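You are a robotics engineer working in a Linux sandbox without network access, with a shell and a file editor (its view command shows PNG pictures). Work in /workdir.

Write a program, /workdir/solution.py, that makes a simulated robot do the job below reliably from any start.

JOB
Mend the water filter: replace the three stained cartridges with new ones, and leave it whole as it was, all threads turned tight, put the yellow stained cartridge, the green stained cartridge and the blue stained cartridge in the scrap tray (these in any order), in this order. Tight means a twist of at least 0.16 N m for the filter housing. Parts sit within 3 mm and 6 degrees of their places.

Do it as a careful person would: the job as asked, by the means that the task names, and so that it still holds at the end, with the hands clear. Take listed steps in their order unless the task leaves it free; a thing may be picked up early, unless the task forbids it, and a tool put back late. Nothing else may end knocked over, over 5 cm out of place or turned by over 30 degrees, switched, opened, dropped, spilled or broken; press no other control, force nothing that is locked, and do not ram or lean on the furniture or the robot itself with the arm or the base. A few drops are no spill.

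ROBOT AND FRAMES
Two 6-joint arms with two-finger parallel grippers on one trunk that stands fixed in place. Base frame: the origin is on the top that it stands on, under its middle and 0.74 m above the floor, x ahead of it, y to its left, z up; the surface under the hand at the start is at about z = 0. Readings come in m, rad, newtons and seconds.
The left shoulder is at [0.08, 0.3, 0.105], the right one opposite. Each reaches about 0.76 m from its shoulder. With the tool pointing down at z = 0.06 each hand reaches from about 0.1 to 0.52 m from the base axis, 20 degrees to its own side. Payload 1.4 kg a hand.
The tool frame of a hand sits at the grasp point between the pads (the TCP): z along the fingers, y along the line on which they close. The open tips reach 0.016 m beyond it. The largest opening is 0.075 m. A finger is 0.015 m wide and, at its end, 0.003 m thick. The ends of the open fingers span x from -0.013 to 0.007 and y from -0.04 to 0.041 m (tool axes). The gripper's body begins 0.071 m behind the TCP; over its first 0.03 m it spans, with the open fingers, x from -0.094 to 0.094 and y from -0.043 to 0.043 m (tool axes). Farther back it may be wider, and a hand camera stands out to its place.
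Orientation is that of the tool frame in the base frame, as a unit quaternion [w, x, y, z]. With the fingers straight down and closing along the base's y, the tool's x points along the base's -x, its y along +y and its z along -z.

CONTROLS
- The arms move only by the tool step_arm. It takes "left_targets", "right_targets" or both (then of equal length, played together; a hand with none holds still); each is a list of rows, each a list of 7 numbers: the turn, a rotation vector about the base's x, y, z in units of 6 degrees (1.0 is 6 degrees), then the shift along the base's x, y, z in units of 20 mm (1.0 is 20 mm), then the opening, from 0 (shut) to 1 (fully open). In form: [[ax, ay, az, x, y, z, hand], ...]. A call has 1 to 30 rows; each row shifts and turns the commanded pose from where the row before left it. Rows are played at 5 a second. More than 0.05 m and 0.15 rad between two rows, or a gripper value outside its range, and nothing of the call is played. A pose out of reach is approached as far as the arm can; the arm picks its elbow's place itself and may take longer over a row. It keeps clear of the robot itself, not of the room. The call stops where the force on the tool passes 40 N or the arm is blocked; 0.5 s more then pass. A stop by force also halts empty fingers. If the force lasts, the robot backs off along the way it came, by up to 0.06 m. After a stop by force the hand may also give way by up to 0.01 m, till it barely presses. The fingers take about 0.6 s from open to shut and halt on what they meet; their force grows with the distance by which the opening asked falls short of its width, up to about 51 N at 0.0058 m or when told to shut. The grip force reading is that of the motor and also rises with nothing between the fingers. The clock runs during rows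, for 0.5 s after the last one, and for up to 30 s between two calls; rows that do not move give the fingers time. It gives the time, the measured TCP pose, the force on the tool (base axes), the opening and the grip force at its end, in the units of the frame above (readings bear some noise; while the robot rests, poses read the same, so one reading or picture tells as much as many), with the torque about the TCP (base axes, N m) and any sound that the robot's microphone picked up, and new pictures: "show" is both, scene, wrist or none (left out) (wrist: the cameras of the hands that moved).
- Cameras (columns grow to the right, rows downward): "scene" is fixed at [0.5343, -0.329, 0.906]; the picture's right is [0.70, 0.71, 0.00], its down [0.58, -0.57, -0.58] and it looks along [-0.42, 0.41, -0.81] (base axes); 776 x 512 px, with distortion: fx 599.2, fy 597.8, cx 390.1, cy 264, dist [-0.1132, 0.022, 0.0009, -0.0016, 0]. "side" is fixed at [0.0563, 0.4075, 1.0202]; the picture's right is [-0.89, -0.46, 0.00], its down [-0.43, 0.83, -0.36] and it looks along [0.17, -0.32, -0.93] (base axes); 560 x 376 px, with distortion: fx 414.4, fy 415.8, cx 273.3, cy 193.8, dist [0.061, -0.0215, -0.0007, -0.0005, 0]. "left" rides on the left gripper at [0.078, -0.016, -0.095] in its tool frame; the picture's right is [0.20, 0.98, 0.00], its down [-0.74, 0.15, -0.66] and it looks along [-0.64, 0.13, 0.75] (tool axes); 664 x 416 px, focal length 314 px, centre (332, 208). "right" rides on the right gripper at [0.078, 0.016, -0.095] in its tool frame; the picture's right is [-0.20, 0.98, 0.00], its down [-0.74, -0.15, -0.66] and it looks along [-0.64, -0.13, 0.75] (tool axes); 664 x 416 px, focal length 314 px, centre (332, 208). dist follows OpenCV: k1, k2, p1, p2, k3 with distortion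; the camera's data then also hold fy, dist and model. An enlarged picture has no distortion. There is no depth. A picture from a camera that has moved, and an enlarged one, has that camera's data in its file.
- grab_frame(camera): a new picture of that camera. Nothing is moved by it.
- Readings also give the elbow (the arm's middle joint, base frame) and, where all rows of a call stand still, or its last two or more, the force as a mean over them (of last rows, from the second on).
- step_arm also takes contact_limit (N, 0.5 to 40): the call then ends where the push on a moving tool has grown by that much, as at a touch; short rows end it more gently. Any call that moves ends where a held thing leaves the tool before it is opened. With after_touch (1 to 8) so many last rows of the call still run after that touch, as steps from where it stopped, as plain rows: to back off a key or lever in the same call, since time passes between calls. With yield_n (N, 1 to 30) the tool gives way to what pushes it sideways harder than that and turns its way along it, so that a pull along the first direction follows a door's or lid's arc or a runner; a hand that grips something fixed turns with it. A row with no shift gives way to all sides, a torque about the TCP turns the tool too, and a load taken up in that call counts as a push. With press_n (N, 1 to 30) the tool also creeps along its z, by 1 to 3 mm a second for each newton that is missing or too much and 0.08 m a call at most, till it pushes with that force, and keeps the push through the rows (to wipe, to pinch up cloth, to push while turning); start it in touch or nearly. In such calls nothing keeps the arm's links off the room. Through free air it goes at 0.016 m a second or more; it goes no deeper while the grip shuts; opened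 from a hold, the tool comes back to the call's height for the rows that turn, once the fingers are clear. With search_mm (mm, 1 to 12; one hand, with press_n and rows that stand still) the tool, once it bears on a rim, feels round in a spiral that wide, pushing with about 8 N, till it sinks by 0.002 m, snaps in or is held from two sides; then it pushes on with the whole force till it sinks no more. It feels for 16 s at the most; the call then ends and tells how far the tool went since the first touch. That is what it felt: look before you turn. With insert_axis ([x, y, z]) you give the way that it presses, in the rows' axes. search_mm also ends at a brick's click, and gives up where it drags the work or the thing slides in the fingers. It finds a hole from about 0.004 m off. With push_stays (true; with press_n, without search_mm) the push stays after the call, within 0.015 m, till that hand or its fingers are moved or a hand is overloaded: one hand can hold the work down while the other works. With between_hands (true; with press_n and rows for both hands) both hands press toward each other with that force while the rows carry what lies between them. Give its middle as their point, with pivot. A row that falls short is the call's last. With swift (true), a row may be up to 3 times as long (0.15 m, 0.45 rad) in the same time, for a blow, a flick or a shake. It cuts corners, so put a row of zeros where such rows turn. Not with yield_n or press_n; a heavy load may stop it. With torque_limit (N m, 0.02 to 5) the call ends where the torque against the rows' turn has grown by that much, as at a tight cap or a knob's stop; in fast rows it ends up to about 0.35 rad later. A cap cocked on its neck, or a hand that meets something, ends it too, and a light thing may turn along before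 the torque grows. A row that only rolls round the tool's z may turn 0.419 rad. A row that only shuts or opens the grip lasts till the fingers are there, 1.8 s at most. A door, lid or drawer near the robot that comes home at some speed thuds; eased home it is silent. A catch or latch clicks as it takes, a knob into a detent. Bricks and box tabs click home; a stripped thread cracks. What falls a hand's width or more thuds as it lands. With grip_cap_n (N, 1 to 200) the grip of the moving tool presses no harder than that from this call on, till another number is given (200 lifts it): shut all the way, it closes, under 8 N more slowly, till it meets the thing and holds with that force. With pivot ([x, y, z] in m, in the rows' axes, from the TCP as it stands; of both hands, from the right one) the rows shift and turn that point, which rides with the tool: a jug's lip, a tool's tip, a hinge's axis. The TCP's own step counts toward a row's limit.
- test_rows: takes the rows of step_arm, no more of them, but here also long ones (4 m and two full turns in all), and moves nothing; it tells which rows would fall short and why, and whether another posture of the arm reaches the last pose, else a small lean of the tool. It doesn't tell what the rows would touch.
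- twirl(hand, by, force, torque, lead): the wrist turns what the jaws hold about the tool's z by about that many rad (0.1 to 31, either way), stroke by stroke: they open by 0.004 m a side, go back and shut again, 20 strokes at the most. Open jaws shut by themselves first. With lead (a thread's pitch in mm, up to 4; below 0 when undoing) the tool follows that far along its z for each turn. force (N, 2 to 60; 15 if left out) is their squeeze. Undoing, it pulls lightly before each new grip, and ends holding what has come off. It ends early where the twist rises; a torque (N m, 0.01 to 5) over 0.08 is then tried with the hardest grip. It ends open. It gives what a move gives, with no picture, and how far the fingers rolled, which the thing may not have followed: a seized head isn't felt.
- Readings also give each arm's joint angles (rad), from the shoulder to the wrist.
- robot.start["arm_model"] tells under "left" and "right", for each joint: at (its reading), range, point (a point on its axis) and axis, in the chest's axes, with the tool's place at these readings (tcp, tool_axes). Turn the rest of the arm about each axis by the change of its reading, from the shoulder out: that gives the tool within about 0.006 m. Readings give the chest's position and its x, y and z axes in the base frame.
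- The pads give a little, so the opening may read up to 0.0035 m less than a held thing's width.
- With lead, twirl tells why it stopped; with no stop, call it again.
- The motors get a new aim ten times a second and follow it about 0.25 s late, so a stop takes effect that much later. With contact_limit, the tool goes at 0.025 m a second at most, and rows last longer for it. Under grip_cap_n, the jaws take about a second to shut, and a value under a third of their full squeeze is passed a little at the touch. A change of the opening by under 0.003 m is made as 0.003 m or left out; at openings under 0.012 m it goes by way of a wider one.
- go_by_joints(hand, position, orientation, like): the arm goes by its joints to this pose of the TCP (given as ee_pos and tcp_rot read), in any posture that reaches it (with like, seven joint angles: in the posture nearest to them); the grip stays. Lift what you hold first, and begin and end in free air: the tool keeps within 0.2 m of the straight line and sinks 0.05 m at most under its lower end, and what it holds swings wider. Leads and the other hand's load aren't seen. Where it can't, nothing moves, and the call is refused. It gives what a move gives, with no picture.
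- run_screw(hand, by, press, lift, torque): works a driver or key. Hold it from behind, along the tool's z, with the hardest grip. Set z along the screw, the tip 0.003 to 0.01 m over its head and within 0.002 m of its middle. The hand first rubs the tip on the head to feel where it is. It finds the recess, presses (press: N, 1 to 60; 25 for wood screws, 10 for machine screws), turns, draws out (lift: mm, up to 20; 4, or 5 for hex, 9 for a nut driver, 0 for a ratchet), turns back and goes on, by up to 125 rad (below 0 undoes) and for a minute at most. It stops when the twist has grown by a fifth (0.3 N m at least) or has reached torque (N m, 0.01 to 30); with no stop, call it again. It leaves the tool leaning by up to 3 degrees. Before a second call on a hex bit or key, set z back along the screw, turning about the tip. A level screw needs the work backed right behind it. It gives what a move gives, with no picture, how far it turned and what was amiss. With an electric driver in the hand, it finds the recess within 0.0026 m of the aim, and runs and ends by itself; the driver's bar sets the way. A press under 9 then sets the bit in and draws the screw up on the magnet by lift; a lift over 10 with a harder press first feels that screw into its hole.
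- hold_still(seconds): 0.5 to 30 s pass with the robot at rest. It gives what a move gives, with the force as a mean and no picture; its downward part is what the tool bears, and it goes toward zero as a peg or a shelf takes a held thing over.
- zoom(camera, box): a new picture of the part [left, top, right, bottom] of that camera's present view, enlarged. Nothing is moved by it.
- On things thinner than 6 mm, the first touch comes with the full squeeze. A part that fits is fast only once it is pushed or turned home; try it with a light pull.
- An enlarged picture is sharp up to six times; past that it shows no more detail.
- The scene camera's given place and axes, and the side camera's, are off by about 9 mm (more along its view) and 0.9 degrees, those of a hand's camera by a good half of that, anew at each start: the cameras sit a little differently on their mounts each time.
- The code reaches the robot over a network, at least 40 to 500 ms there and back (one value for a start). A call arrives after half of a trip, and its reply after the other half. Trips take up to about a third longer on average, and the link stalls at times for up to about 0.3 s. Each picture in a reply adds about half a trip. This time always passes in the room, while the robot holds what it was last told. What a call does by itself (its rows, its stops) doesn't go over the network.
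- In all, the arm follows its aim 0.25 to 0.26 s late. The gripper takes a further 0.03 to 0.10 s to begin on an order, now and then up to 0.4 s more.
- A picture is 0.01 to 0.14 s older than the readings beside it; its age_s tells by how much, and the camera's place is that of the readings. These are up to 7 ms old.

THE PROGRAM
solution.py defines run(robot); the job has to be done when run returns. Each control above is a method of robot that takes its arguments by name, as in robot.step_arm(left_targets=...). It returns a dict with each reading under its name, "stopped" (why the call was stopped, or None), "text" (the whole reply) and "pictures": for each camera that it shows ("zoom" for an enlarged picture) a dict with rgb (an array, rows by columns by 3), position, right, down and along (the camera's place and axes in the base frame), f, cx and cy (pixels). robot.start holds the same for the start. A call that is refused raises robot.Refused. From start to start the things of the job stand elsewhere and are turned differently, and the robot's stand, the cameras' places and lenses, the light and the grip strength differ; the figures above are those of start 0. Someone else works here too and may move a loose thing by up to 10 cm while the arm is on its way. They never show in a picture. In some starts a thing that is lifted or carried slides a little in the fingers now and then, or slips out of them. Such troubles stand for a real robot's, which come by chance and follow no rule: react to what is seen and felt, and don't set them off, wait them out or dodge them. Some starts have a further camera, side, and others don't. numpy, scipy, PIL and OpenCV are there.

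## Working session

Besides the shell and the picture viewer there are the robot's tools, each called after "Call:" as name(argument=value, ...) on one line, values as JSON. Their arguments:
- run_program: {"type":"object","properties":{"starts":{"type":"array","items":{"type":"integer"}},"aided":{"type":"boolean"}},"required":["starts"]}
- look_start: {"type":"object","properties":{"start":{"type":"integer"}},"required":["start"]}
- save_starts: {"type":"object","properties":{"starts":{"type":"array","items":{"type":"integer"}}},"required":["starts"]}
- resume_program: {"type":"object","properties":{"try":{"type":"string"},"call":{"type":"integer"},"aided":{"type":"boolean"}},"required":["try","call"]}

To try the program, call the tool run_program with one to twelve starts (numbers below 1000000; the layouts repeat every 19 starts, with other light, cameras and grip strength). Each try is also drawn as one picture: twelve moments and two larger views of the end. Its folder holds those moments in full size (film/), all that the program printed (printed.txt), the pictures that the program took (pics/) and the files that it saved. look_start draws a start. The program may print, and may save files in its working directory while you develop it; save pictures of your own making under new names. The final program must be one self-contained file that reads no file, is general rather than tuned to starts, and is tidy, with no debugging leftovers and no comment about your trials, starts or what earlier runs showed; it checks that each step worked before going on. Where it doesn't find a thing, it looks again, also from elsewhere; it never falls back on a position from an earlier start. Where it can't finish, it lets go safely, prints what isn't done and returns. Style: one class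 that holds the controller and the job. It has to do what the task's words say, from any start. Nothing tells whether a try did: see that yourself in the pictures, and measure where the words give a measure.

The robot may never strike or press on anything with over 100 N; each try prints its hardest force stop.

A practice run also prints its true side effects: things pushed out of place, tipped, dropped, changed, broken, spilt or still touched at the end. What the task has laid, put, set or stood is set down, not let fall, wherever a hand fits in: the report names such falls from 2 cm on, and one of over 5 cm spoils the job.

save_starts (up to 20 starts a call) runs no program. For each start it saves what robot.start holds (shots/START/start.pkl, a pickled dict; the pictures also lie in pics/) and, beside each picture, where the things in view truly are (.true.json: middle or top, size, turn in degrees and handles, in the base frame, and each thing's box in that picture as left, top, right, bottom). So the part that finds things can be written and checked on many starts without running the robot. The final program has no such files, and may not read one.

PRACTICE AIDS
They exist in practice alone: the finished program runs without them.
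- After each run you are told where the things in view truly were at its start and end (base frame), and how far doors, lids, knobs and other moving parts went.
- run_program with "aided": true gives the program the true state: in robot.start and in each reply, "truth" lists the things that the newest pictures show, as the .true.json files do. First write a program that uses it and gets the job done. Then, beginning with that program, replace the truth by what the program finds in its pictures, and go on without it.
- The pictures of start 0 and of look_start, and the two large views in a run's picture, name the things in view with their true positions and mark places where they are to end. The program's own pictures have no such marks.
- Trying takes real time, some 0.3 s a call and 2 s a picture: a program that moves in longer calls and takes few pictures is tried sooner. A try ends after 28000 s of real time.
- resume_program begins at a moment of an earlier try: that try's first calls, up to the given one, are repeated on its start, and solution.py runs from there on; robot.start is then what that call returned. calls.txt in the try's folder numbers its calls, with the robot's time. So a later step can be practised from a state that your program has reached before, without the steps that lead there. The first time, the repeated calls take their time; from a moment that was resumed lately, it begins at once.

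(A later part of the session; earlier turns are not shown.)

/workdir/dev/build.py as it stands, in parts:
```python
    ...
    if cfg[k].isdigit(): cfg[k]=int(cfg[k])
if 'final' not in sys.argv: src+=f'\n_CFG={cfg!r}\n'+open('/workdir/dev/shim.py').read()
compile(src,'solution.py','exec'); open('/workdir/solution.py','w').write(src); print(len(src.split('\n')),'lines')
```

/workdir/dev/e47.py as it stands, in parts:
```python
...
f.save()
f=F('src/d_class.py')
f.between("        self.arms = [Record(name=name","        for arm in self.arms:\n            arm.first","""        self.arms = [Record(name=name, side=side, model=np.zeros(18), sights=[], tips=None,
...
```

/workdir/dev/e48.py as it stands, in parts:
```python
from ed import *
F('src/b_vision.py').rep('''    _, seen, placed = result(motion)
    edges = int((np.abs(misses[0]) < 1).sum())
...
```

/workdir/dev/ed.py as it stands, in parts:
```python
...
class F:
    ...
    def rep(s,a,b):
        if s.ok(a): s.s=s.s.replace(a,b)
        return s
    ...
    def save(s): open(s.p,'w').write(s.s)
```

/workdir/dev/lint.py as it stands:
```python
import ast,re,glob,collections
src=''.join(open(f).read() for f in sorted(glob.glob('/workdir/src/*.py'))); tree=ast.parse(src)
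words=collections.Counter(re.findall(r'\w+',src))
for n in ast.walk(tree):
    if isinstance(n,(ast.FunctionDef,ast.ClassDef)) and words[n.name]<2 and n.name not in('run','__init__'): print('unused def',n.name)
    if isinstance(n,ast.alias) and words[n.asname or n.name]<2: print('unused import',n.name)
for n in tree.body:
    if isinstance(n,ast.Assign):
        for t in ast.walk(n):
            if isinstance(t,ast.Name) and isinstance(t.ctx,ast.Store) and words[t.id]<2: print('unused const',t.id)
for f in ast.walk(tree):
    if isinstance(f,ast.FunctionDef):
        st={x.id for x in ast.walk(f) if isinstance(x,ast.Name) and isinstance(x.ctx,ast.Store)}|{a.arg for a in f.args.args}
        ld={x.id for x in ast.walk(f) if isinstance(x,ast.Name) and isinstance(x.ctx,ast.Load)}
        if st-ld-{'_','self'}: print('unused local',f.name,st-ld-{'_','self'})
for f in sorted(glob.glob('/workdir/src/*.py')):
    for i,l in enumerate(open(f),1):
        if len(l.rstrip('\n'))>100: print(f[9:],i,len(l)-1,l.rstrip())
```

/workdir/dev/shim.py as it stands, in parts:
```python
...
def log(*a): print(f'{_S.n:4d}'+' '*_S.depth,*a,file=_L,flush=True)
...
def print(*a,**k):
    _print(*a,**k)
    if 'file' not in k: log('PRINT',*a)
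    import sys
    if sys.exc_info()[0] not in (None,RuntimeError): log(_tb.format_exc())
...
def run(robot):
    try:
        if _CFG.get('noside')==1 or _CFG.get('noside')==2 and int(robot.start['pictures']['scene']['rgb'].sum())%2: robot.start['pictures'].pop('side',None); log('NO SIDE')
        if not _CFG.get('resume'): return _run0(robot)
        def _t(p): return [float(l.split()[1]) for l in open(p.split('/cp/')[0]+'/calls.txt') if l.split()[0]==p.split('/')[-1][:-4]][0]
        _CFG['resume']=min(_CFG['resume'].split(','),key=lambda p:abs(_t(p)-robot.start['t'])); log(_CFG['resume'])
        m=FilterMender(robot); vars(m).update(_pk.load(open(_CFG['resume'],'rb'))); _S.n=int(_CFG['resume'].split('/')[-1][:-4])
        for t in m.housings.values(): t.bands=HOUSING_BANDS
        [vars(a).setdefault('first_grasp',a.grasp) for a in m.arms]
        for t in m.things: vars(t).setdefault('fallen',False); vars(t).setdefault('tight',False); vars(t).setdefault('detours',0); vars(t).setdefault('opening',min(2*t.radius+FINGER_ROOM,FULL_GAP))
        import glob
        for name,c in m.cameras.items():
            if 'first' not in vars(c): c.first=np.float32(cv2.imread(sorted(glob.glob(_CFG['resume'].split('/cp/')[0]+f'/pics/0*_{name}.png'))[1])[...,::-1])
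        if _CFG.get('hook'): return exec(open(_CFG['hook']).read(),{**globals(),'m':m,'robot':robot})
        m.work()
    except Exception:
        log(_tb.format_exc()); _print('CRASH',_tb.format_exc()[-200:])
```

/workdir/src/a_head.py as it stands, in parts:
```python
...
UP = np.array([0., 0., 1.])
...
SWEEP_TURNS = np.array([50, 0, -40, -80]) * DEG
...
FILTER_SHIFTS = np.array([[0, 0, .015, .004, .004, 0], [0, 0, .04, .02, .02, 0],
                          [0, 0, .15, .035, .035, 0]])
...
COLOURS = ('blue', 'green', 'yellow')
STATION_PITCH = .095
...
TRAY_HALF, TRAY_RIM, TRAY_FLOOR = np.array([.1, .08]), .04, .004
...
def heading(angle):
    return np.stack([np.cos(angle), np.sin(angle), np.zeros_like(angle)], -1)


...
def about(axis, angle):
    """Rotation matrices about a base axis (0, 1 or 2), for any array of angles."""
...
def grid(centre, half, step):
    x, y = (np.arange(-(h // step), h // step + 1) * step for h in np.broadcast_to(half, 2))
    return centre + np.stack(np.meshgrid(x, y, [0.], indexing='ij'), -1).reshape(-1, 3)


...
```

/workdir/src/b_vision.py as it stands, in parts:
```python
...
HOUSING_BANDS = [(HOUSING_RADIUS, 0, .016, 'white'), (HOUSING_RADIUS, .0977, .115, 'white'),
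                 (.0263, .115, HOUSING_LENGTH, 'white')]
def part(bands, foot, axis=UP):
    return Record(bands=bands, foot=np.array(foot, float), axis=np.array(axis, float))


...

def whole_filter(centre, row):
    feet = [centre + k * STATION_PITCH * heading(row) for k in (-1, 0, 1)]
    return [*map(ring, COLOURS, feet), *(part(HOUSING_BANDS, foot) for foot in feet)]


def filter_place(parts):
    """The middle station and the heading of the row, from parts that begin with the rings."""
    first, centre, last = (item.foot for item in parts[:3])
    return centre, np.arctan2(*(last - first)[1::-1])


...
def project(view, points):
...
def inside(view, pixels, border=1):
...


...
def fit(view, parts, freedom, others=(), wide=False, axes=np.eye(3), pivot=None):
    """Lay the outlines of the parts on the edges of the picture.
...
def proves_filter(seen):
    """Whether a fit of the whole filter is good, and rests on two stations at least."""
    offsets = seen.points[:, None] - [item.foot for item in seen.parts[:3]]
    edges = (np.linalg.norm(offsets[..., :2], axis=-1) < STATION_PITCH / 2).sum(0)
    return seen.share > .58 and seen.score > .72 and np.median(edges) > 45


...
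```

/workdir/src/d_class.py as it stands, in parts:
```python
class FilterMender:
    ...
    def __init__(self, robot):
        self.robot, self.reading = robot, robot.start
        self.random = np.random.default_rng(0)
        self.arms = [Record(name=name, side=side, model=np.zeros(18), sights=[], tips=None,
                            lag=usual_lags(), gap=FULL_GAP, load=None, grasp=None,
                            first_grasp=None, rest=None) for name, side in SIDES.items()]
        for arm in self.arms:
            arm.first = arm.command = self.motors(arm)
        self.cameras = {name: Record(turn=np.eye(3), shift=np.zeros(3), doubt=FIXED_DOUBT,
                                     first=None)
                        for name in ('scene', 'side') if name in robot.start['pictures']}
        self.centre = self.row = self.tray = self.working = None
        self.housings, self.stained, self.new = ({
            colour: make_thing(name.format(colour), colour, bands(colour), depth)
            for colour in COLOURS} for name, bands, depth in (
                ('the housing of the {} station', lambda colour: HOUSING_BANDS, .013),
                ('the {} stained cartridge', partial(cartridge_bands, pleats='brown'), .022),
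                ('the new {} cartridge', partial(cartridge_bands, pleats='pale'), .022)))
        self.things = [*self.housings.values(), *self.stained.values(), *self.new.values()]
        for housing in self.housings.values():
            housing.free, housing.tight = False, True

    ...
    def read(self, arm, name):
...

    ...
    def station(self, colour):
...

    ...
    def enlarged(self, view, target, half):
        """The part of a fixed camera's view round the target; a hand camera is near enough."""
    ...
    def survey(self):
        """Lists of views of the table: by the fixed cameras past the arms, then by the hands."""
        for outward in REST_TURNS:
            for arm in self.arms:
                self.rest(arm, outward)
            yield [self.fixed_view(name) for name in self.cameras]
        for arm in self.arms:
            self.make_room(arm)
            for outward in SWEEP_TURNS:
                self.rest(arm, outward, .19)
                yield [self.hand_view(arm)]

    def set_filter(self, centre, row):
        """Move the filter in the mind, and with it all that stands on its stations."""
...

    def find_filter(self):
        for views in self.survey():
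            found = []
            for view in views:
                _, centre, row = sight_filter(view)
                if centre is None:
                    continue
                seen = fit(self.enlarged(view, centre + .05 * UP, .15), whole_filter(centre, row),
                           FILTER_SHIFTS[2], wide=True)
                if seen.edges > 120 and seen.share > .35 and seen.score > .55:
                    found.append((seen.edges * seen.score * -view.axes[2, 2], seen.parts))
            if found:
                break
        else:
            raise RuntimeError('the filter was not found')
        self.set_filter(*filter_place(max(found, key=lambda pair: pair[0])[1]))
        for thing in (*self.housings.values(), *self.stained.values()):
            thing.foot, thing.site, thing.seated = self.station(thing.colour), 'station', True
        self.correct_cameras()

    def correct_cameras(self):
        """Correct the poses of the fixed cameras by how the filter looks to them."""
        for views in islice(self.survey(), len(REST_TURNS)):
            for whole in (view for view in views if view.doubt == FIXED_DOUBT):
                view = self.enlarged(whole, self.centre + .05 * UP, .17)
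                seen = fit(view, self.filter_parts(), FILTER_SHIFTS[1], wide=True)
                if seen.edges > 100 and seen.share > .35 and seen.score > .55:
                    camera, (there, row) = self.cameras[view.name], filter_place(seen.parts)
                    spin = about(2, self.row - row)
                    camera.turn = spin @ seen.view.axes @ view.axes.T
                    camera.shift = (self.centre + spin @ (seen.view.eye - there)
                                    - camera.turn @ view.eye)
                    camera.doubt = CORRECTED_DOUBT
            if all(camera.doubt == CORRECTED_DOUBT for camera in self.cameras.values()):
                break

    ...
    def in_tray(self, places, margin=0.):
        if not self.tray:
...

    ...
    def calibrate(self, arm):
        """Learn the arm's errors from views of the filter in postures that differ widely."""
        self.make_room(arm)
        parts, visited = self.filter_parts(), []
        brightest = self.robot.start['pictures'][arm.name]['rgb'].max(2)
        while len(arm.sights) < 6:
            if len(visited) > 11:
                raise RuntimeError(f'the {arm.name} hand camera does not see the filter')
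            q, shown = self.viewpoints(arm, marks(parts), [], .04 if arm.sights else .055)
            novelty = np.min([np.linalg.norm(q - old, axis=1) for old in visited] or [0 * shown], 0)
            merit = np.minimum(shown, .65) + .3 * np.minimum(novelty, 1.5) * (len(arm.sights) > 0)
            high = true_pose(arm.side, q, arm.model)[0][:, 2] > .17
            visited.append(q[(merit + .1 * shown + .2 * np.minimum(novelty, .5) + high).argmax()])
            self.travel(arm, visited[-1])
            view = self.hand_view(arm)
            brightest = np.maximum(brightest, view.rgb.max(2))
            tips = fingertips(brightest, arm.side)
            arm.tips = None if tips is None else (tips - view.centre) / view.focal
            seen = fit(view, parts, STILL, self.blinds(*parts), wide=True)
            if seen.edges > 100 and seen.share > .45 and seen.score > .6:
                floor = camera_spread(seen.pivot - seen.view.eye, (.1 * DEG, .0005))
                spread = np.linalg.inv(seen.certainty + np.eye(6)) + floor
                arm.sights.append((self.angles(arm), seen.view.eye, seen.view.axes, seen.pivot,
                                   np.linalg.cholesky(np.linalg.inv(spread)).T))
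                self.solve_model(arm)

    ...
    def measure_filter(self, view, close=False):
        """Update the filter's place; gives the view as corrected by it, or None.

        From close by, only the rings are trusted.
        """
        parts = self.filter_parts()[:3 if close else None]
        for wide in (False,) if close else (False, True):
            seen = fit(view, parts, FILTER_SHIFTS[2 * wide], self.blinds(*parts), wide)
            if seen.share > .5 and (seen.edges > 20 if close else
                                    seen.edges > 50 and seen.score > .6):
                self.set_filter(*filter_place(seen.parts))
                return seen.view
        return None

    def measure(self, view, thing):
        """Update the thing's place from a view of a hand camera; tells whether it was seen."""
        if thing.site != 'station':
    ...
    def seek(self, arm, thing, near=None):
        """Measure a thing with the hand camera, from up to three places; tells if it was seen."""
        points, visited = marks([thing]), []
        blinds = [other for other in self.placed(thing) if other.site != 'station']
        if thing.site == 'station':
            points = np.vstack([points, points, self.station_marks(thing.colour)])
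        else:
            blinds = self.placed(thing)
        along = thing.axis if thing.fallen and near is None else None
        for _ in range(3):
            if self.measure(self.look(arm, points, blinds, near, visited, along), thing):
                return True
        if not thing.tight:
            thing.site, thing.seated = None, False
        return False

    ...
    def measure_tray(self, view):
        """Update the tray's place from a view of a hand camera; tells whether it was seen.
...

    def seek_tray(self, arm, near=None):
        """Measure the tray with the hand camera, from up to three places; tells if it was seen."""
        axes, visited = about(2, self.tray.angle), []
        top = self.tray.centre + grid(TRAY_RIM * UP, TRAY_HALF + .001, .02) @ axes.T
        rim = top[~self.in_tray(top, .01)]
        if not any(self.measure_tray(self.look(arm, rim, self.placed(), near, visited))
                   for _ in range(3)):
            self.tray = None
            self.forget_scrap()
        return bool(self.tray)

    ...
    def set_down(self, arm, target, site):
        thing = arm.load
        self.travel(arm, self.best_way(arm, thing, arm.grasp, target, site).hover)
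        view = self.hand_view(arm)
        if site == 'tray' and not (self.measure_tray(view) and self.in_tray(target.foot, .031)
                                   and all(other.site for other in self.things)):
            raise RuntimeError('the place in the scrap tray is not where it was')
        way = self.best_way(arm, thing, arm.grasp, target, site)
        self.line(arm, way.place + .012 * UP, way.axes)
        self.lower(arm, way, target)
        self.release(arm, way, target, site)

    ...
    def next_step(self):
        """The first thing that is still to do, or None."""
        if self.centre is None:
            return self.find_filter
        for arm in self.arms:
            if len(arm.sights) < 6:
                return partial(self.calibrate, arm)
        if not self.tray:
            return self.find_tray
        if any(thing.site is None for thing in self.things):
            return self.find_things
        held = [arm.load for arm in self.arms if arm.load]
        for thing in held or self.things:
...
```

```bash
cd /workdir; cat runs/03[3-9]_*/printed.txt runs/04*/printed.txt 2>/dev/null | grep Setback | sed 's/blue\|green\|yellow/X/; s/left\|right/S/' | sort | uniq -c | sort -rn; ls runs | cut -d_ -f1 | uniq -c | tail -22 | tr '\n' ' '; cat runs/043_start98/printed.txt | tail -3
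```

```text
     25 Setback: the scrap tray is not where it was.
     21 Setback: the S arm met something on its way.
     12 Setback: the place in the scrap tray is not where it was.
     12 Setback: the fingers did not get hold of the housing of the X station.
     11 Setback: the filter is not where it was.
      8 Setback: the housing of the X station is still on its thread.
      7 Setback: the housing of the X station is not where it was.
      7 Setback: the S hand finds no place to look from.
      6 Setback: the scrap tray has been moved.
      5 Setback: the housing of the X station does not go on its station.
      4 Setback: the S hand has no room for the new X cartridge.
      4 Setback: the S hand camera does not see the filter.
      3 Setback: the S arm was stopped in row 7 (left hand): the held thing left the tool; the commanded pose is now the measured one.
      3 Setback: the S arm was stopped in row 2 (left hand): the held thing left the tool; the commanded pose is now the measured one.
      3 Setback: the S arm was stopped in row 10 (left hand): the force on the tool passed its limit at 40 N (the readings are from after the stop); the commanded pose is now the measured one.
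      2 Setback: the new X cartridge does not come down.
      2 Setback: the housing of the X station has been moved.
      2 Setback: the fingers did not get hold of the new X cartridge.
      2 Setback: the S arm was stopped in row 7 (right hand): the held thing left the tool; the commanded pose is now the measured one.
      2 Setback: the S arm was stopped in row 6 (left hand): the held thing left the tool; the commanded pose is now the measured one.
      1 Setback: the new X cartridge has been moved.
      1 Setback: the housing of the X station did not go on its station.
      1 Setback: the X stained cartridge does not come down.
      1 Setback: the S hand has no room for the housing of the X station.
      1 Setback: the S arm was stopped in row 2 (right hand): the held thing left the tool; the commanded pose is now the measured one.
      1 Setback: the S arm was stopped in row 16 (left hand): the held thing left the tool; the commanded pose is now the measured one.
      1 Setback: the S arm was stopped in row 11 (left hand): the arm was blocked; the commanded pose is now the measured one.
      1 Setback: the S arm was stopped in row 1 (left hand): the held thing left the tool; the commanded pose is now the measured one.
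      1 Setback: the S arm finds no clear way.
      4 021      12 022       1 023       1 024       1 025       1 026       1 027       1 028       1 029       1 030       1 031       1 032      12 033       1 035      12 036       1 037      12 038      12 039       1 040       1 041       1 042      12 043 Setback: the housing of the blue station is not where it was.
Setback: the housing of the blue station is not where it was.
Not done: the new blue cartridge is not in the filter; the new green cartridge is not in the filter; the new yellow cartridge is not in the filter; the blue stained cartridge is not in the scrap tray; the green stained cartridge is not in the scrap tray; the yellow stained cartridge is not in the scrap tray.
```

```bash
cd /workdir; cat > /tmp/p.py <<'E'
import re,glob,numpy as np
for run in sorted(glob.glob('runs/02[2]_*')+glob.glob('runs/03[3689]_*')+glob.glob('runs/043_*')):
    try: L=open(run+'/log.txt').read().split('\n')
    except: continue
    last={}; out=[]
    for l in L:
        m=re.search(r'> pick \w+ (the .*?) part',l)
        if m: last.pop(m[1],None)
        m=re.search(r'^ *(\d+) += (the .*?) (table|tray|station) .*TRUE \[(.*?)\]',l)
        if m:
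            p=np.array(m[4].split(),float); k=m[2]
            if k in last and np.linalg.norm((p-last[k])[:2])>15: out.append((m[1],k,m[3],last[k].tolist(),p.tolist()))
            last[k]=p
        m=re.search(r'^ *(\d+) += tray .*\[\[(.*?)\]\]',l)
        if m:
            p=np.array(m[2].split(','),float)*1e3; k='tray'
            if k in last and np.linalg.norm((p-last[k])[:2])>8: out.append((m[1],k,last[k].tolist(),p.tolist()))
            last[k]=p
    if out: print(run,out[:3])
E
python /tmp/p.py
```

```text
runs/022_start1 [('119', 'the housing of the blue', 'station', [395.0, -3.0, 99.0], [243.0, -98.0, 59.0]), ('139', 'the blue stained cartridge', 'table', [395.0, -3.0, 82.0], [241.0, 156.0, 48.0]), ('158', 'the new blue cartridge', 'table', [325.0, -327.0, 48.0], [167.0, -20.0, 48.0])]
runs/022_start11 [('130', 'the housing of the blue', 'station', [395.0, -3.0, 99.0], [154.0, -39.0, 59.0]), ('149', 'the blue stained cartridge', 'table', [395.0, -3.0, 82.0], [255.0, 188.0, 48.0]), ('172', 'the new blue cartridge', 'table', [217.0, -226.0, 48.0], [253.0, -163.0, 48.0])]
runs/022_start13 [('134', 'the housing of the blue', 'station', [345.0, -103.0, 99.0], [148.0, -75.0, 59.0]), ('172', 'the blue stained cartridge', 'table', [345.0, -103.0, 82.0], [345.0, -8.0, 82.0]), ('269', 'the new blue cartridge', 'table', [217.0, 22.0, 48.0], [173.0, 98.0, 48.0])]
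runs/022_start15 [('129', 'the housing of the blue', 'station', [395.0, -3.0, 99.0], [227.0, 49.0, 59.0]), ('148', 'the blue stained cartridge', 'table', [395.0, -3.0, 82.0], [253.0, -147.0, 48.0]), ('172', 'the new blue cartridge', 'station', [182.0, -75.0, 48.0], [395.0, -3.0, 82.0])]
runs/022_start16 [('130', 'the housing of the blue', 'station', [345.0, -153.0, 99.0], [181.0, -90.0, 59.0]), ('151', 'the blue stained cartridge', 'table', [345.0, -153.0, 82.0], [200.0, 32.0, 48.0]), ('171', 'the new blue cartridge', 'station', [239.0, -214.0, 48.0], [345.0, -153.0, 82.0])]
runs/022_start2 [('132', 'the housing of the blue', 'station', [395.0, -3.0, 99.0], [244.0, -38.0, 59.0]), ('151', 'the blue stained cartridge', 'table', [389.0, -2.0, 82.0], [247.0, 165.0, 48.0]), ('172', 'the new blue cartridge', 'table', [252.0, -311.0, 48.0], [240.0, -158.0, 48.0])]
runs/022_start3 [('112', 'the housing of the blue', 'station', [345.0, -53.0, 99.0], [183.0, -104.0, 59.0]), ('133', 'the blue stained cartridge', 'table', [345.0, -53.0, 82.0], [189.0, 123.0, 48.0]), ('157', 'the new blue cartridge', 'station', [194.0, 18.0, 48.0], [345.0, -53.0, 82.0])]
runs/022_start4 [('112', 'the housing of the blue', 'station', [345.0, -53.0, 99.0], [181.0, -41.0, 59.0]), ('131', 'the blue stained cartridge', 'table', [345.0, -53.0, 82.0], [205.0, -142.0, 48.0]), ('161', 'the new blue cartridge', 'station', [171.0, 106.0, 48.0], [346.0, -53.0, 82.0])]
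runs/022_start5 [('118', 'the housing of the blue', 'station', [395.0, -3.0, 99.0], [254.0, -54.0, 59.0]), ('136', 'the blue stained cartridge', 'table', [395.0, -3.0, 82.0], [253.0, 72.0, 48.0]), ('159', 'the new blue cartridge', 'station', [165.0, 15.0, 48.0], [395.0, -3.0, 82.0])]
runs/022_start6 [('135', 'the housing of the blue', 'station', [395.0, -3.0, 99.0], [244.0, 164.0, 59.0]), ('155', 'the blue stained cartridge', 'table', [395.0, -3.0, 82.0], [140.0, -33.0, 48.0]), ('181', 'the new blue cartridge', 'station', [234.0, -103.0, 48.0], [395.0, -3.0, 82.0])]
runs/022_start8 [('134', 'the housing of the blue', 'station', [345.0, -103.0, 99.0], [181.0, -1.0, 59.0]), ('153', 'the blue stained cartridge', 'table', [345.0, -103.0, 82.0], [210.0, 95.0, 48.0]), ('175', 'the new blue cartridge', 'station', [164.0, -136.0, 48.0], [345.0, -103.0, 82.0])]
runs/033_start19 [('123', 'the housing of the blue', 'station', [345.0, -3.0, 99.0], [200.0, 28.0, 59.0]), ('142', 'the blue stained cartridge', 'table', [345.0, -3.0, 82.0], [202.0, 152.0, 48.0]), ('171', 'the new blue cartridge', 'station', [126.0, -20.0, 48.0], [345.0, -3.0, 82.0])]
runs/033_start20 [('121', 'the housing of the blue', 'station', [395.0, -3.0, 99.0], [233.0, -83.0, 59.0]), ('141', 'the blue stained cartridge', 'table', [395.0, -3.0, 82.0], [261.0, 146.0, 48.0]), ('160', 'the new blue cartridge', 'table', [325.0, -327.0, 48.0], [157.0, 50.0, 48.0])]
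runs/033_start25 [('121', 'the housing of the blue', 'station', [395.0, -3.0, 99.0], [245.0, 170.0, 59.0]), ('141', 'the blue stained cartridge', 'table', [395.0, -3.0, 82.0], [145.0, -36.0, 48.0]), ('163', 'the new blue cartridge', 'station', [234.0, -103.0, 48.0], [395.0, -3.0, 82.0])]
runs/033_start26 [('123', 'the housing of the blue', 'station', [395.0, 97.0, 99.0], [242.0, 175.0, 59.0]), ('142', 'the blue stained cartridge', 'table', [395.0, 97.0, 82.0], [249.0, -53.0, 48.0]), ('163', 'the new blue cartridge', 'table', [109.0, -155.0, 48.0], [171.0, 74.0, 48.0])]
runs/033_start28 [('133', 'the housing of the blue', 'station', [395.0, -3.0, 99.0], [248.0, 103.0, 59.0]), ('154', 'the blue stained cartridge', 'table', [395.0, -3.0, 82.0], [248.0, -94.0, 48.0]), ('187', 'the new blue cartridge', 'station', [224.0, -187.0, 48.0], [396.0, -3.0, 82.0])]
runs/033_start29 [('137', 'the housing of the blue', 'station', [346.0, -153.0, 99.0], [176.0, -11.0, 59.0]), ('157', 'the blue stained cartridge', 'table', [345.0, -153.0, 82.0], [97.0, -104.0, 48.0]), ('176', 'the new blue cartridge', 'table', [214.0, -118.0, 48.0], [199.0, -153.0, 48.0])]
runs/033_start31 [('169', 'the housing of the blue', 'station', [345.0, -53.0, 99.0], [205.0, -90.0, 59.0]), ('188', 'the blue stained cartridge', 'table', [345.0, -53.0, 82.0], [205.0, 108.0, 48.0]), ('212', 'the new blue cartridge', 'station', [161.0, 8.0, 48.0], [345.0, -53.0, 82.0])]
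runs/033_start32 [('168', 'the housing of the blue', 'station', [345.0, -103.0, 99.0], [150.0, -66.0, 59.0]), ('186', 'the blue stained cartridge', 'table', [345.0, -103.0, 82.0], [120.0, 81.0, 48.0]), ('209', 'the new blue cartridge', 'station', [217.0, 22.0, 48.0], [345.0, -103.0, 82.0])]
runs/033_start33 [('110', 'the housing of the blue', 'station', [207.0, -69.0, 99.0], [231.0, 177.0, 59.0]), ('131', 'the blue stained cartridge', 'table', [207.0, -69.0, 82.0], [128.0, 5.0, 48.0]), ('153', 'the new blue cartridge', 'station', [208.0, 75.0, 48.0], [206.0, -69.0, 82.0])]
runs/033_start35 [('137', 'the housing of the blue', 'station', [345.0, -153.0, 99.0], [180.0, -107.0, 59.0]), ('157', 'the blue stained cartridge', 'table', [345.0, -153.0, 82.0], [155.0, 22.0, 48.0]), ('175', 'the new blue cartridge', 'table', [239.0, -214.0, 48.0], [208.0, -255.0, 48.0])]
runs/033_start36 [('140', 'the housing of the blue', 'station', [395.0, -3.0, 99.0], [226.0, -20.0, 59.0]), ('159', 'the blue stained cartridge', 'table', [395.0, -3.0, 82.0], [150.0, -116.0, 48.0]), ('181', 'the new blue cartridge', 'station', [231.0, -206.0, 48.0], [395.0, -3.0, 82.0])]
runs/033_start37 [('123', 'the housing of the blue', 'station', [295.0, -53.0, 99.0], [149.0, -53.0, 59.0]), ('144', 'the blue stained cartridge', 'table', [295.0, -53.0, 82.0], [150.0, 74.0, 48.0]), ('164', 'the new blue cartridge', 'table', [272.0, -337.0, 48.0], [71.0, 94.0, 48.0])]
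runs/036_start38 [('156', 'the housing of the blue', 'station', [345.0, -3.0, 99.0], [202.0, 110.0, 59.0]), ('174', 'the blue stained cartridge', 'table', [345.0, -3.0, 82.0], [102.0, 88.0, 48.0]), ('198', 'the new blue cartridge', 'station', [126.0, -20.0, 48.0], [345.0, -3.0, 82.0])]
runs/036_start39 [('142', 'the housing of the blue', 'station', [395.0, -3.0, 99.0], [238.0, -87.0, 59.0]), ('160', 'the blue stained cartridge', 'table', [395.0, -3.0, 82.0], [236.0, 166.0, 48.0]), ('186', 'the new blue cartridge', 'station', [325.0, -327.0, 48.0], [395.0, -3.0, 82.0])]
runs/036_start41 [('154', 'the housing of the blue', 'station', [345.0, -53.0, 99.0], [177.0, -93.0, 59.0]), ('175', 'the blue stained cartridge', 'table', [345.0, -53.0, 82.0], [205.0, 133.0, 48.0]), ('200', 'the new blue cartridge', 'station', [194.0, 18.0, 48.0], [345.0, -53.0, 82.0])]
runs/036_start42 [('146', 'the housing of the blue', 'station', [345.0, -53.0, 99.0], [150.0, -100.0, 59.0]), ('167', 'the blue stained cartridge', 'table', [345.0, -53.0, 82.0], [204.0, 0.0, 48.0]), ('189', 'the new blue cartridge', 'station', [171.0, 106.0, 48.0], [346.0, -53.0, 82.0])]
runs/036_start44 [('135', 'the housing of the blue', 'station', [395.0, -3.0, 99.0], [228.0, 149.0, 59.0]), ('154', 'the blue stained cartridge', 'table', [395.0, -3.0, 82.0], [154.0, -28.0, 48.0]), ('178', 'the new blue cartridge', 'station', [234.0, -103.0, 48.0], [395.0, -4.0, 82.0])]
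runs/036_start45 [('158', 'the housing of the blue', 'station', [395.0, 97.0, 99.0], [227.0, 156.0, 59.0]), ('176', 'the blue stained cartridge', 'table', [395.0, 97.0, 82.0], [256.0, -47.0, 48.0]), ('197', 'the new blue cartridge', 'station', [109.0, -155.0, 48.0], [395.0, 97.0, 82.0])]
runs/036_start48 [('149', 'the housing of the blue', 'station', [346.0, -153.0, 99.0], [190.0, -11.0, 59.0]), ('168', 'the blue stained cartridge', 'table', [345.0, -153.0, 82.0], [115.0, 94.0, 48.0]), ('190', 'the new blue cartridge', 'station', [214.0, -118.0, 48.0], [345.0, -153.0, 82.0])]
runs/036_start50 [('192', 'the housing of the blue', 'station', [345.0, -53.0, 99.0], [210.0, -96.0, 59.0]), ('209', 'the blue stained cartridge', 'table', [345.0, -53.0, 82.0], [83.0, -90.0, 48.0]), ('233', 'the new blue cartridge', 'station', [161.0, 8.0, 48.0], [346.0, -53.0, 82.0])]
runs/036_start51 [('191', 'the housing of the blue', 'station', [345.0, -103.0, 99.0], [198.0, -88.0, 59.0]), ('209', 'the blue stained cartridge', 'table', [345.0, -103.0, 82.0], [120.0, 66.0, 48.0]), ('235', 'the new blue cartridge', 'station', [217.0, 22.0, 48.0], [346.0, -103.0, 82.0])]
runs/036_start54 [('148', 'the housing of the blue', 'station', [345.0, -153.0, 99.0], [194.0, -98.0, 59.0]), ('166', 'the blue stained cartridge', 'table', [345.0, -153.0, 82.0], [194.0, 32.0, 48.0]), ('188', 'the new blue cartridge', 'station', [239.0, -214.0, 48.0], [345.0, -153.0, 82.0])]
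runs/036_start56 [('164', 'the housing of the blue', 'station', [295.0, -53.0, 99.0], [147.0, -53.0, 59.0]), ('182', 'the blue stained cartridge', 'table', [295.0, -53.0, 82.0], [128.0, 72.0, 48.0]), ('205', 'the new blue cartridge', 'station', [272.0, -337.0, 48.0], [295.0, -53.0, 82.0])]
runs/038_start52 [('138', 'the housing of the blue', 'station', [206.0, -69.0, 99.0], [252.0, 167.0, 59.0]), ('159', 'the blue stained cartridge', 'table', [207.0, -69.0, 82.0], [127.0, -6.0, 48.0]), ('191', 'the new blue cartridge', 'station', [208.0, 75.0, 48.0], [207.0, -70.0, 82.0])]
runs/038_start54 [('183', 'the housing of the blue', 'station', [345.0, -153.0, 99.0], [195.0, -98.0, 59.0]), ('204', 'the blue stained cartridge', 'table', [345.0, -152.0, 82.0], [167.0, 29.0, 48.0]), ('226', 'the new blue cartridge', 'station', [239.0, -214.0, 48.0], [345.0, -153.0, 82.0])]
runs/038_start59 [('133', 'the housing of the blue', 'station', [395.0, -3.0, 99.0], [244.0, -23.0, 59.0]), ('151', 'the blue stained cartridge', 'table', [395.0, -3.0, 82.0], [244.0, -170.0, 48.0]), ('175', 'the new blue cartridge', 'station', [252.0, -311.0, 48.0], [396.0, -3.0, 82.0])]
runs/038_start62 [('140', 'the housing of the blue', 'station', [395.0, -3.0, 99.0], [249.0, -73.0, 59.0]), ('158', 'the blue stained cartridge', 'table', [394.0, -3.0, 82.0], [249.0, 78.0, 48.0]), ('181', 'the new blue cartridge', 'station', [165.0, 15.0, 48.0], [394.0, -3.0, 82.0])]
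runs/038_start64 [('138', 'the housing of the blue', 'station', [395.0, 97.0, 99.0], [251.0, 171.0, 59.0]), ('155', 'the blue stained cartridge', 'table', [395.0, 97.0, 82.0], [251.0, -58.0, 48.0]), ('177', 'the new blue cartridge', 'station', [109.0, -155.0, 48.0], [396.0, 97.0, 82.0])]
runs/038_start65 [('173', 'the housing of the blue', 'station', [345.0, -103.0, 99.0], [199.0, -31.0, 59.0]), ('191', 'the blue stained cartridge', 'table', [345.0, -103.0, 82.0], [147.0, 66.0, 48.0]), ('219', 'the new blue cartridge', 'station', [164.0, -136.0, 48.0], [345.0, -103.0, 82.0])]
runs/038_start66 [('152', 'the housing of the blue', 'station', [395.0, -3.0, 99.0], [249.0, 88.0, 59.0]), ('170', 'the blue stained cartridge', 'table', [395.0, -3.0, 82.0], [269.0, -81.0, 48.0]), ('191', 'the new blue cartridge', 'station', [224.0, -187.0, 48.0], [396.0, -3.0, 82.0])]
runs/038_start67 [('158', 'the housing of the blue', 'station', [345.0, -153.0, 99.0], [199.0, 2.0, 59.0]), ('178', 'the blue stained cartridge', 'table', [345.0, -152.0, 82.0], [121.0, -71.0, 48.0]), ('198', 'the new blue cartridge', 'station', [214.0, -118.0, 48.0], [346.0, -153.0, 82.0])]
runs/038_start68 [('172', 'the housing of the blue', 'station', [395.0, -3.0, 99.0], [162.0, -115.0, 59.0]), ('190', 'the blue stained cartridge', 'table', [389.0, -2.0, 82.0], [186.0, -13.0, 48.0]), ('210', 'the new blue cartridge', 'station', [217.0, -226.0, 48.0], [390.0, -2.0, 82.0])]
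runs/038_start72 [('164', 'the housing of the blue', 'station', [395.0, -3.0, 99.0], [235.0, 46.0, 59.0]), ('181', 'the blue stained cartridge', 'table', [395.0, -3.0, 82.0], [259.0, -152.0, 48.0]), ('203', 'the new blue cartridge', 'station', [182.0, -75.0, 48.0], [395.0, -3.0, 82.0])]
runs/038_start74 [('145', 'the housing of the blue', 'station', [395.0, -3.0, 99.0], [241.0, -32.0, 59.0]), ('162', 'the blue stained cartridge', 'table', [393.0, -3.0, 82.0], [140.0, 14.0, 48.0]), ('186', 'the new blue cartridge', 'station', [231.0, -206.0, 48.0], [393.0, -3.0, 82.0])]
runs/038_start75 [('169', 'the housing of the blue', 'station', [295.0, -53.0, 99.0], [145.0, -52.0, 59.0]), ('186', 'the blue stained cartridge', 'table', [295.0, -53.0, 82.0], [95.0, 76.0, 48.0]), ('210', 'the new blue cartridge', 'station', [272.0, -337.0, 48.0], [295.0, -53.0, 82.0])]
runs/039_start76 [('145', 'the housing of the blue', 'station', [345.0, -3.0, 99.0], [198.0, 77.0, 59.0]), ('165', 'the blue stained cartridge', 'table', [345.0, -3.0, 82.0], [222.0, -23.0, 48.0]), ('190', 'the new blue cartridge', 'station', [126.0, -20.0, 48.0], [345.0, -4.0, 82.0])]
runs/039_start77 [('142', 'the housing of the blue', 'station', [395.0, -3.0, 99.0], [243.0, -89.0, 59.0]), ('161', 'the blue stained cartridge', 'table', [395.0, -3.0, 82.0], [243.0, 162.0, 48.0]), ('187', 'the new blue cartridge', 'station', [325.0, -327.0, 48.0], [395.0, -3.0, 82.0])]
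runs/039_start78 [('138', 'the housing of the blue', 'station', [395.0, -3.0, 99.0], [237.0, -34.0, 59.0]), ('156', 'the blue stained cartridge', 'table', [395.0, -3.0, 82.0], [259.0, -153.0, 48.0]), ('183', 'the new blue cartridge', 'station', [252.0, -311.0, 48.0], [395.0, -3.0, 82.0])]
runs/039_start79 [('147', 'the housing of the blue', 'station', [345.0, -53.0, 99.0], [178.0, -109.0, 59.0]), ('165', 'the blue stained cartridge', 'table', [345.0, -53.0, 82.0], [201.0, 118.0, 48.0]), ('189', 'the new blue cartridge', 'station', [194.0, 18.0, 48.0], [345.0, -54.0, 82.0])]
runs/039_start80 [('159', 'the housing of the blue', 'station', [345.0, -53.0, 99.0], [198.0, -50.0, 59.0]), ('178', 'the blue stained cartridge', 'table', [345.0, -53.0, 82.0], [200.0, -149.0, 48.0]), ('198', 'the new blue cartridge', 'station', [171.0, 106.0, 48.0], [345.0, -53.0, 82.0])]
runs/039_start81 [('150', 'the housing of the blue', 'station', [395.0, -3.0, 99.0], [243.0, -75.0, 59.0]), ('171', 'the blue stained cartridge', 'table', [395.0, -3.0, 82.0], [246.0, 99.0, 48.0]), ('194', 'the new blue cartridge', 'station', [165.0, 15.0, 48.0], [395.0, -3.0, 82.0])]
runs/039_start82 [('190', 'the housing of the blue', 'station', [395.0, -3.0, 99.0], [228.0, 151.0, 59.0]), ('208', 'the blue stained cartridge', 'table', [395.0, -3.0, 82.0], [151.0, -24.0, 48.0]), ('229', 'the new blue cartridge', 'station', [234.0, -103.0, 48.0], [396.0, -3.0, 82.0])]
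runs/039_start83 [('169', 'the housing of the blue', 'station', [395.0, 97.0, 99.0], [239.0, 168.0, 59.0]), ('186', 'the blue stained cartridge', 'table', [395.0, 97.0, 82.0], [216.0, -34.0, 48.0]), ('205', 'the new blue cartridge', 'station', [109.0, -155.0, 48.0], [396.0, 97.0, 82.0])]
runs/039_start84 [('161', 'the housing of the blue', 'station', [345.0, -103.0, 99.0], [200.0, -27.0, 59.0]), ('180', 'the blue stained cartridge', 'table', [344.0, -103.0, 82.0], [150.0, 74.0, 48.0]), ('203', 'the new blue cartridge', 'station', [164.0, -136.0, 48.0], [346.0, -103.0, 82.0])]
runs/039_start85 [('158', 'the housing of the blue', 'station', [395.0, -3.0, 99.0], [245.0, 94.0, 59.0]), ('178', 'the blue stained cartridge', 'table', [395.0, -2.0, 82.0], [266.0, -102.0, 48.0]), ('202', 'the new blue cartridge', 'station', [224.0, -187.0, 48.0], [396.0, -3.0, 82.0])]
runs/039_start87 [('146', 'the housing of the blue', 'station', [395.0, -3.0, 99.0], [169.0, -34.0, 59.0]), ('164', 'the blue stained cartridge', 'table', [395.0, -3.0, 82.0], [246.0, 170.0, 48.0]), ('202', 'the new blue cartridge', 'station', [217.0, -226.0, 48.0], [395.0, -3.0, 82.0])]
runs/039_start91 [('168', 'the housing of the blue', 'station', [395.0, -3.0, 99.0], [236.0, 80.0, 59.0]), ('185', 'the blue stained cartridge', 'table', [395.0, -3.0, 82.0], [258.0, -169.0, 48.0]), ('216', 'the new blue cartridge', 'station', [182.0, -75.0, 48.0], [395.0, -4.0, 82.0])]
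runs/043_start102 [('148', 'the housing of the blue', 'station', [395.0, 97.0, 99.0], [237.0, 176.0, 59.0]), ('165', 'the blue stained cartridge', 'table', [395.0, 97.0, 82.0], [268.0, -51.0, 48.0]), ('186', 'the new blue cartridge', 'station', [109.0, -155.0, 48.0], [395.0, 97.0, 82.0])]
runs/043_start103 [('164', 'the housing of the blue', 'station', [345.0, -103.0, 99.0], [200.0, -31.0, 59.0]), ('183', 'the blue stained cartridge', 'table', [345.0, -103.0, 82.0], [178.0, 70.0, 48.0]), ('205', 'the new blue cartridge', 'station', [164.0, -136.0, 48.0], [346.0, -103.0, 82.0])]
runs/043_start86 [('161', 'the housing of the blue', 'station', [346.0, -153.0, 99.0], [183.0, -12.0, 59.0]), ('182', 'the blue stained cartridge', 'table', [346.0, -153.0, 82.0], [106.0, -104.0, 48.0]), ('202', 'the new blue cartridge', 'station', [214.0, -118.0, 48.0], [346.0, -154.0, 82.0])]
runs/043_start88 [('203', 'the housing of the blue', 'station', [345.0, -53.0, 99.0], [173.0, -93.0, 59.0]), ('221', 'the blue stained cartridge', 'table', [345.0, -53.0, 82.0], [183.0, 113.0, 48.0]), ('248', 'the new blue cartridge', 'station', [161.0, 8.0, 48.0], [346.0, -53.0, 82.0])]
runs/043_start89 [('162', 'the housing of the blue', 'station', [345.0, -103.0, 99.0], [141.0, -87.0, 59.0]), ('180', 'the blue stained cartridge', 'table', [345.0, -103.0, 82.0], [121.0, 91.0, 48.0]), ('202', 'the new blue cartridge', 'station', [217.0, 22.0, 48.0], [345.0, -103.0, 82.0])]
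runs/043_start90 [('129', 'the housing of the blue', 'station', [206.0, -70.0, 99.0], [225.0, 166.0, 59.0]), ('151', 'the blue stained cartridge', 'table', [207.0, -69.0, 82.0], [125.0, -6.0, 48.0]), ('171', 'the new blue cartridge', 'station', [208.0, 75.0, 48.0], [207.0, -70.0, 82.0])]
runs/043_start92 [('152', 'the housing of the blue', 'station', [346.0, -153.0, 99.0], [177.0, -89.0, 59.0]), ('172', 'the blue stained cartridge', 'table', [346.0, -153.0, 82.0], [177.0, 34.0, 48.0]), ('198', 'the new blue cartridge', 'station', [239.0, -214.0, 48.0], [346.0, -153.0, 82.0])]
runs/043_start93 [('160', 'the housing of the blue', 'station', [395.0, -3.0, 99.0], [228.0, -32.0, 59.0]), ('179', 'the blue stained cartridge', 'table', [395.0, -3.0, 82.0], [127.0, 42.0, 48.0]), ('204', 'the new blue cartridge', 'station', [231.0, -206.0, 48.0], [395.0, -3.0, 82.0])]
runs/043_start94 [('177', 'the housing of the blue', 'station', [295.0, -53.0, 99.0], [147.0, -29.0, 59.0]), ('194', 'the blue stained cartridge', 'table', [295.0, -53.0, 82.0], [154.0, 73.0, 48.0]), ('217', 'the new blue cartridge', 'station', [272.0, -337.0, 48.0], [295.0, -54.0, 82.0])]
runs/043_start95 [('146', 'the housing of the blue', 'station', [345.0, -3.0, 99.0], [176.0, 99.0, 59.0]), ('164', 'the blue stained cartridge', 'table', [345.0, -3.0, 82.0], [226.0, -3.0, 48.0]), ('187', 'the new blue cartridge', 'station', [126.0, -20.0, 48.0], [345.0, -2.0, 82.0])]
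runs/043_start99 [('166', 'the housing of the blue', 'station', [345.0, -53.0, 99.0], [188.0, -56.0, 59.0]), ('183', 'the blue stained cartridge', 'table', [345.0, -53.0, 82.0], [214.0, -157.0, 48.0]), ('204', 'the new blue cartridge', 'station', [171.0, 106.0, 48.0], [346.0, -53.0, 82.0])]
```

```bash
cd /workdir; cat > /tmp/p.py <<'E'
import re,glob,numpy as np
n=0
for run in sorted(glob.glob('runs/02[2]_*')+glob.glob('runs/03[3689]_*')+glob.glob('runs/043_*')):
    try: L=open(run+'/log.txt').read().split('\n')
    except: continue
    last={}; out=[]; cur=None
    for l in L:
        m=re.search(r'> pick \w+ (the .*?(station|cartridge))',l)
        if m: cur=m[1]
        if '= grip' in l and cur: last.pop(cur,None); cur=None
        m=re.search(r'^ *(\d+) += (the .*?(?:station|cartridge)) (table|tray) .*TRUE \[(.*?)\]',l)
        if m:
            p=np.array(m[4].split(),float); k=m[2]
            if k in last and np.linalg.norm((p-last[k])[:2])>15: out.append((m[1],k[4:],last[k][:2].tolist(),p.tolist()))
            last[k]=p
        m=re.search(r'^ *(\d+) += tray .*\[\[(.*?)\]\]',l)
        if m:
            p=np.array(m[2].split(','),float)*1e3; k='tray'
            if k in last and np.linalg.norm((p-last[k])[:2])>8: out.append((m[1],k,last[k].tolist(),p.tolist()))
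            last[k]=p
    n+=1
    if out: print(run[5:],out[:1])
print(n)
E
python /tmp/p.py | cut -c1-150 | head -30
```

```text
033_start35 [('984', 'new blue cartridge', [168.0, -292.0], [153.0, -363.0, 19.0])]
72
```

```bash
cd /workdir; cat > /tmp/p.py <<'E'
import re,glob,numpy as np,collections
D=collections.defaultdict(list)
for run in sorted(glob.glob('runs/02[2]_*')+glob.glob('runs/03[3689]_*')+glob.glob('runs/043_*')):
    try: L=open(run+'/log.txt').read().split('\n')
    except: continue
    first={}
    for l in L:
        m=re.search(r'^ *(\d+) += (the new .*?(?:station|cartridge)) (table|tray) .*TRUE \[(.*?)\]',l)
        if m: first.setdefault(m[2],tuple(np.array(m[4].split(),float)[:2]))
        m=re.search(r'^ *(\d+) += tray .*\[\[(.*?)\]\]',l)
        if m: first.setdefault('tray',tuple(np.array(m[2].split(','),float)[:2]*1e3))
    n=int(run.split('start')[1])
    for k,v in first.items(): D[n%19,k].append((n,v))
for k,v in sorted(D.items()):
    P=np.array([p for _,p in v]); d=np.linalg.norm(P-np.median(P,0),axis=1)
    if d.max()>8: print(k,[(n,tuple(map(int,p))) for n,p in v])
E
python /tmp/p.py | cut -c1-200 | head -20
```

```text
(no output)
```

```bash
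cd /workdir; cat > dev/e49.py <<'E'
from ed import *
F('src/b_vision.py').rep('''def whole_filter(centre, row):
    feet = [centre + k * STATION_PITCH * heading(row) for k in (-1, 0, 1)]
    return [*map(ring, COLOURS, feet), *(part(HOUSING_BANDS, foot) for foot in feet)]
''','''def whole_filter(centre, row, closed):
    """The three rings, then the housings of the stations that are closed."""
    feet = centre + np.outer([-1, 0, 1], STATION_PITCH * heading(row))
    return [*map(ring, COLOURS, feet), *(part(HOUSING_BANDS, foot) for foot in feet[closed])]
''').rep('''    return seen.share > .58 and seen.score > .72 and np.median(edges) > 45
''','''    return seen.share > .6 and seen.score > .72 and np.median(edges) > 45
''').save()
F('src/d_class.py').rep('''        self.centre = self.row = self.tray = self.working = None
''','''        self.centre = self.row = self.tray = self.working = None
        self.filter_misses = 0
''').rep('''            for outward in SWEEP_TURNS:
''','''            for outward in SWEEP_TURNS + self.random.uniform(-.2, .2):
''').rep('''    def find_filter(self):
        for views in self.survey():
''','''    def find_filter(self):
        self.filter_misses, closed = 0, [housing.tight for housing in self.housings.values()]
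        for views in self.survey():
''').rep('''                seen = fit(self.enlarged(view, centre + .05 * UP, .15), whole_filter(centre, row),
                           FILTER_SHIFTS[2], wide=True)
                if seen.edges > 120 and seen.share > .35 and seen.score > .55:
''','''                seen = fit(self.enlarged(view, centre + .05 * UP, .15),
                           whole_filter(centre, row, closed), FILTER_SHIFTS[2], wide=True)
                if proves_filter(seen):
''').rep('''            thing.foot, thing.site, thing.seated = self.station(thing.colour), 'station', True
        self.correct_cameras()
''','''            if thing.foot is None:
                thing.foot, thing.site, thing.seated = self.station(thing.colour), 'station', True
        self.correct_cameras()
''').rep('''                if seen.edges > 100 and seen.share > .35 and seen.score > .55:
''','''                if seen.edges > 100 and min(seen.share, seen.score) > .6:
''').rep('''            if len(visited) > 11:
                raise''','''            if len(visited) > 11:
                arm.sights, arm.model, self.filter_misses = [], np.zeros(18), len(visited)
                raise''').rep('''            if seen.edges > 100 and seen.share > .45 and seen.score > .6:
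''','''            if proves_filter(seen):
''').rep('''                self.set_filter(*filter_place(seen.parts))
                return seen.view
        return None
''','''                self.set_filter(*filter_place(seen.parts))
                self.filter_misses = 0
                return seen.view
        self.filter_misses += not close
        return None
''').rep('''        if not thing.tight:
            thing.site, thing.seated = None, False
''','''        if not (thing.tight or thing.site == 'station' and self.filter_misses > 2):
            thing.site, thing.seated = None, False
''').rep('''        if self.centre is None:
            return self.find_filter
''','''        if self.centre is None or self.filter_misses > 2:
            return self.find_filter
''').rep('''        axes, visited = about(2, self.tray.angle), []
        top = self.tray.centre + grid(TRAY_RIM * UP, TRAY_HALF + .001, .02) @ axes.T
        rim = top[~self.in_tray(top, .01)]
        if not any''','''        rim, visited = self.tray_rim(), []
        if not any''').rep('''    def seek_tray(self''','''    def tray_rim(self):
        top = grid(TRAY_RIM * UP, TRAY_HALF + .001, .02) @ about(2, self.tray.angle).T
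        return self.tray.centre + top[~self.in_tray(self.tray.centre + top, .01)]

    def seek_tray(self''').rep('''        if site == 'tray' and not (self.measure_tray(view) and self.in_tray(target.foot, .031)
                                   and all(other.site for other in self.things)):
            raise RuntimeError('the place in the scrap tray is not where it was')
''','''        if site == 'tray' and inside(view, project(view, self.tray_rim())).sum() > 7:
            if not (self.measure_tray(view) and self.in_tray(target.foot, .031)
                    and all(other.site for other in self.things)):
                raise RuntimeError('the place in the scrap tray is not where it was')
''').save()
F('dev/shim.py').rep("        [vars(a).setdefault('first_grasp'","        vars(m).setdefault('filter_misses',0)\n        [vars(a).setdefault('first_grasp'").save()
E
cd dev; python e49.py; cd ..; python dev/lint.py; python dev/build.py steps=3 noside=1
```

```text
2078 lines
```

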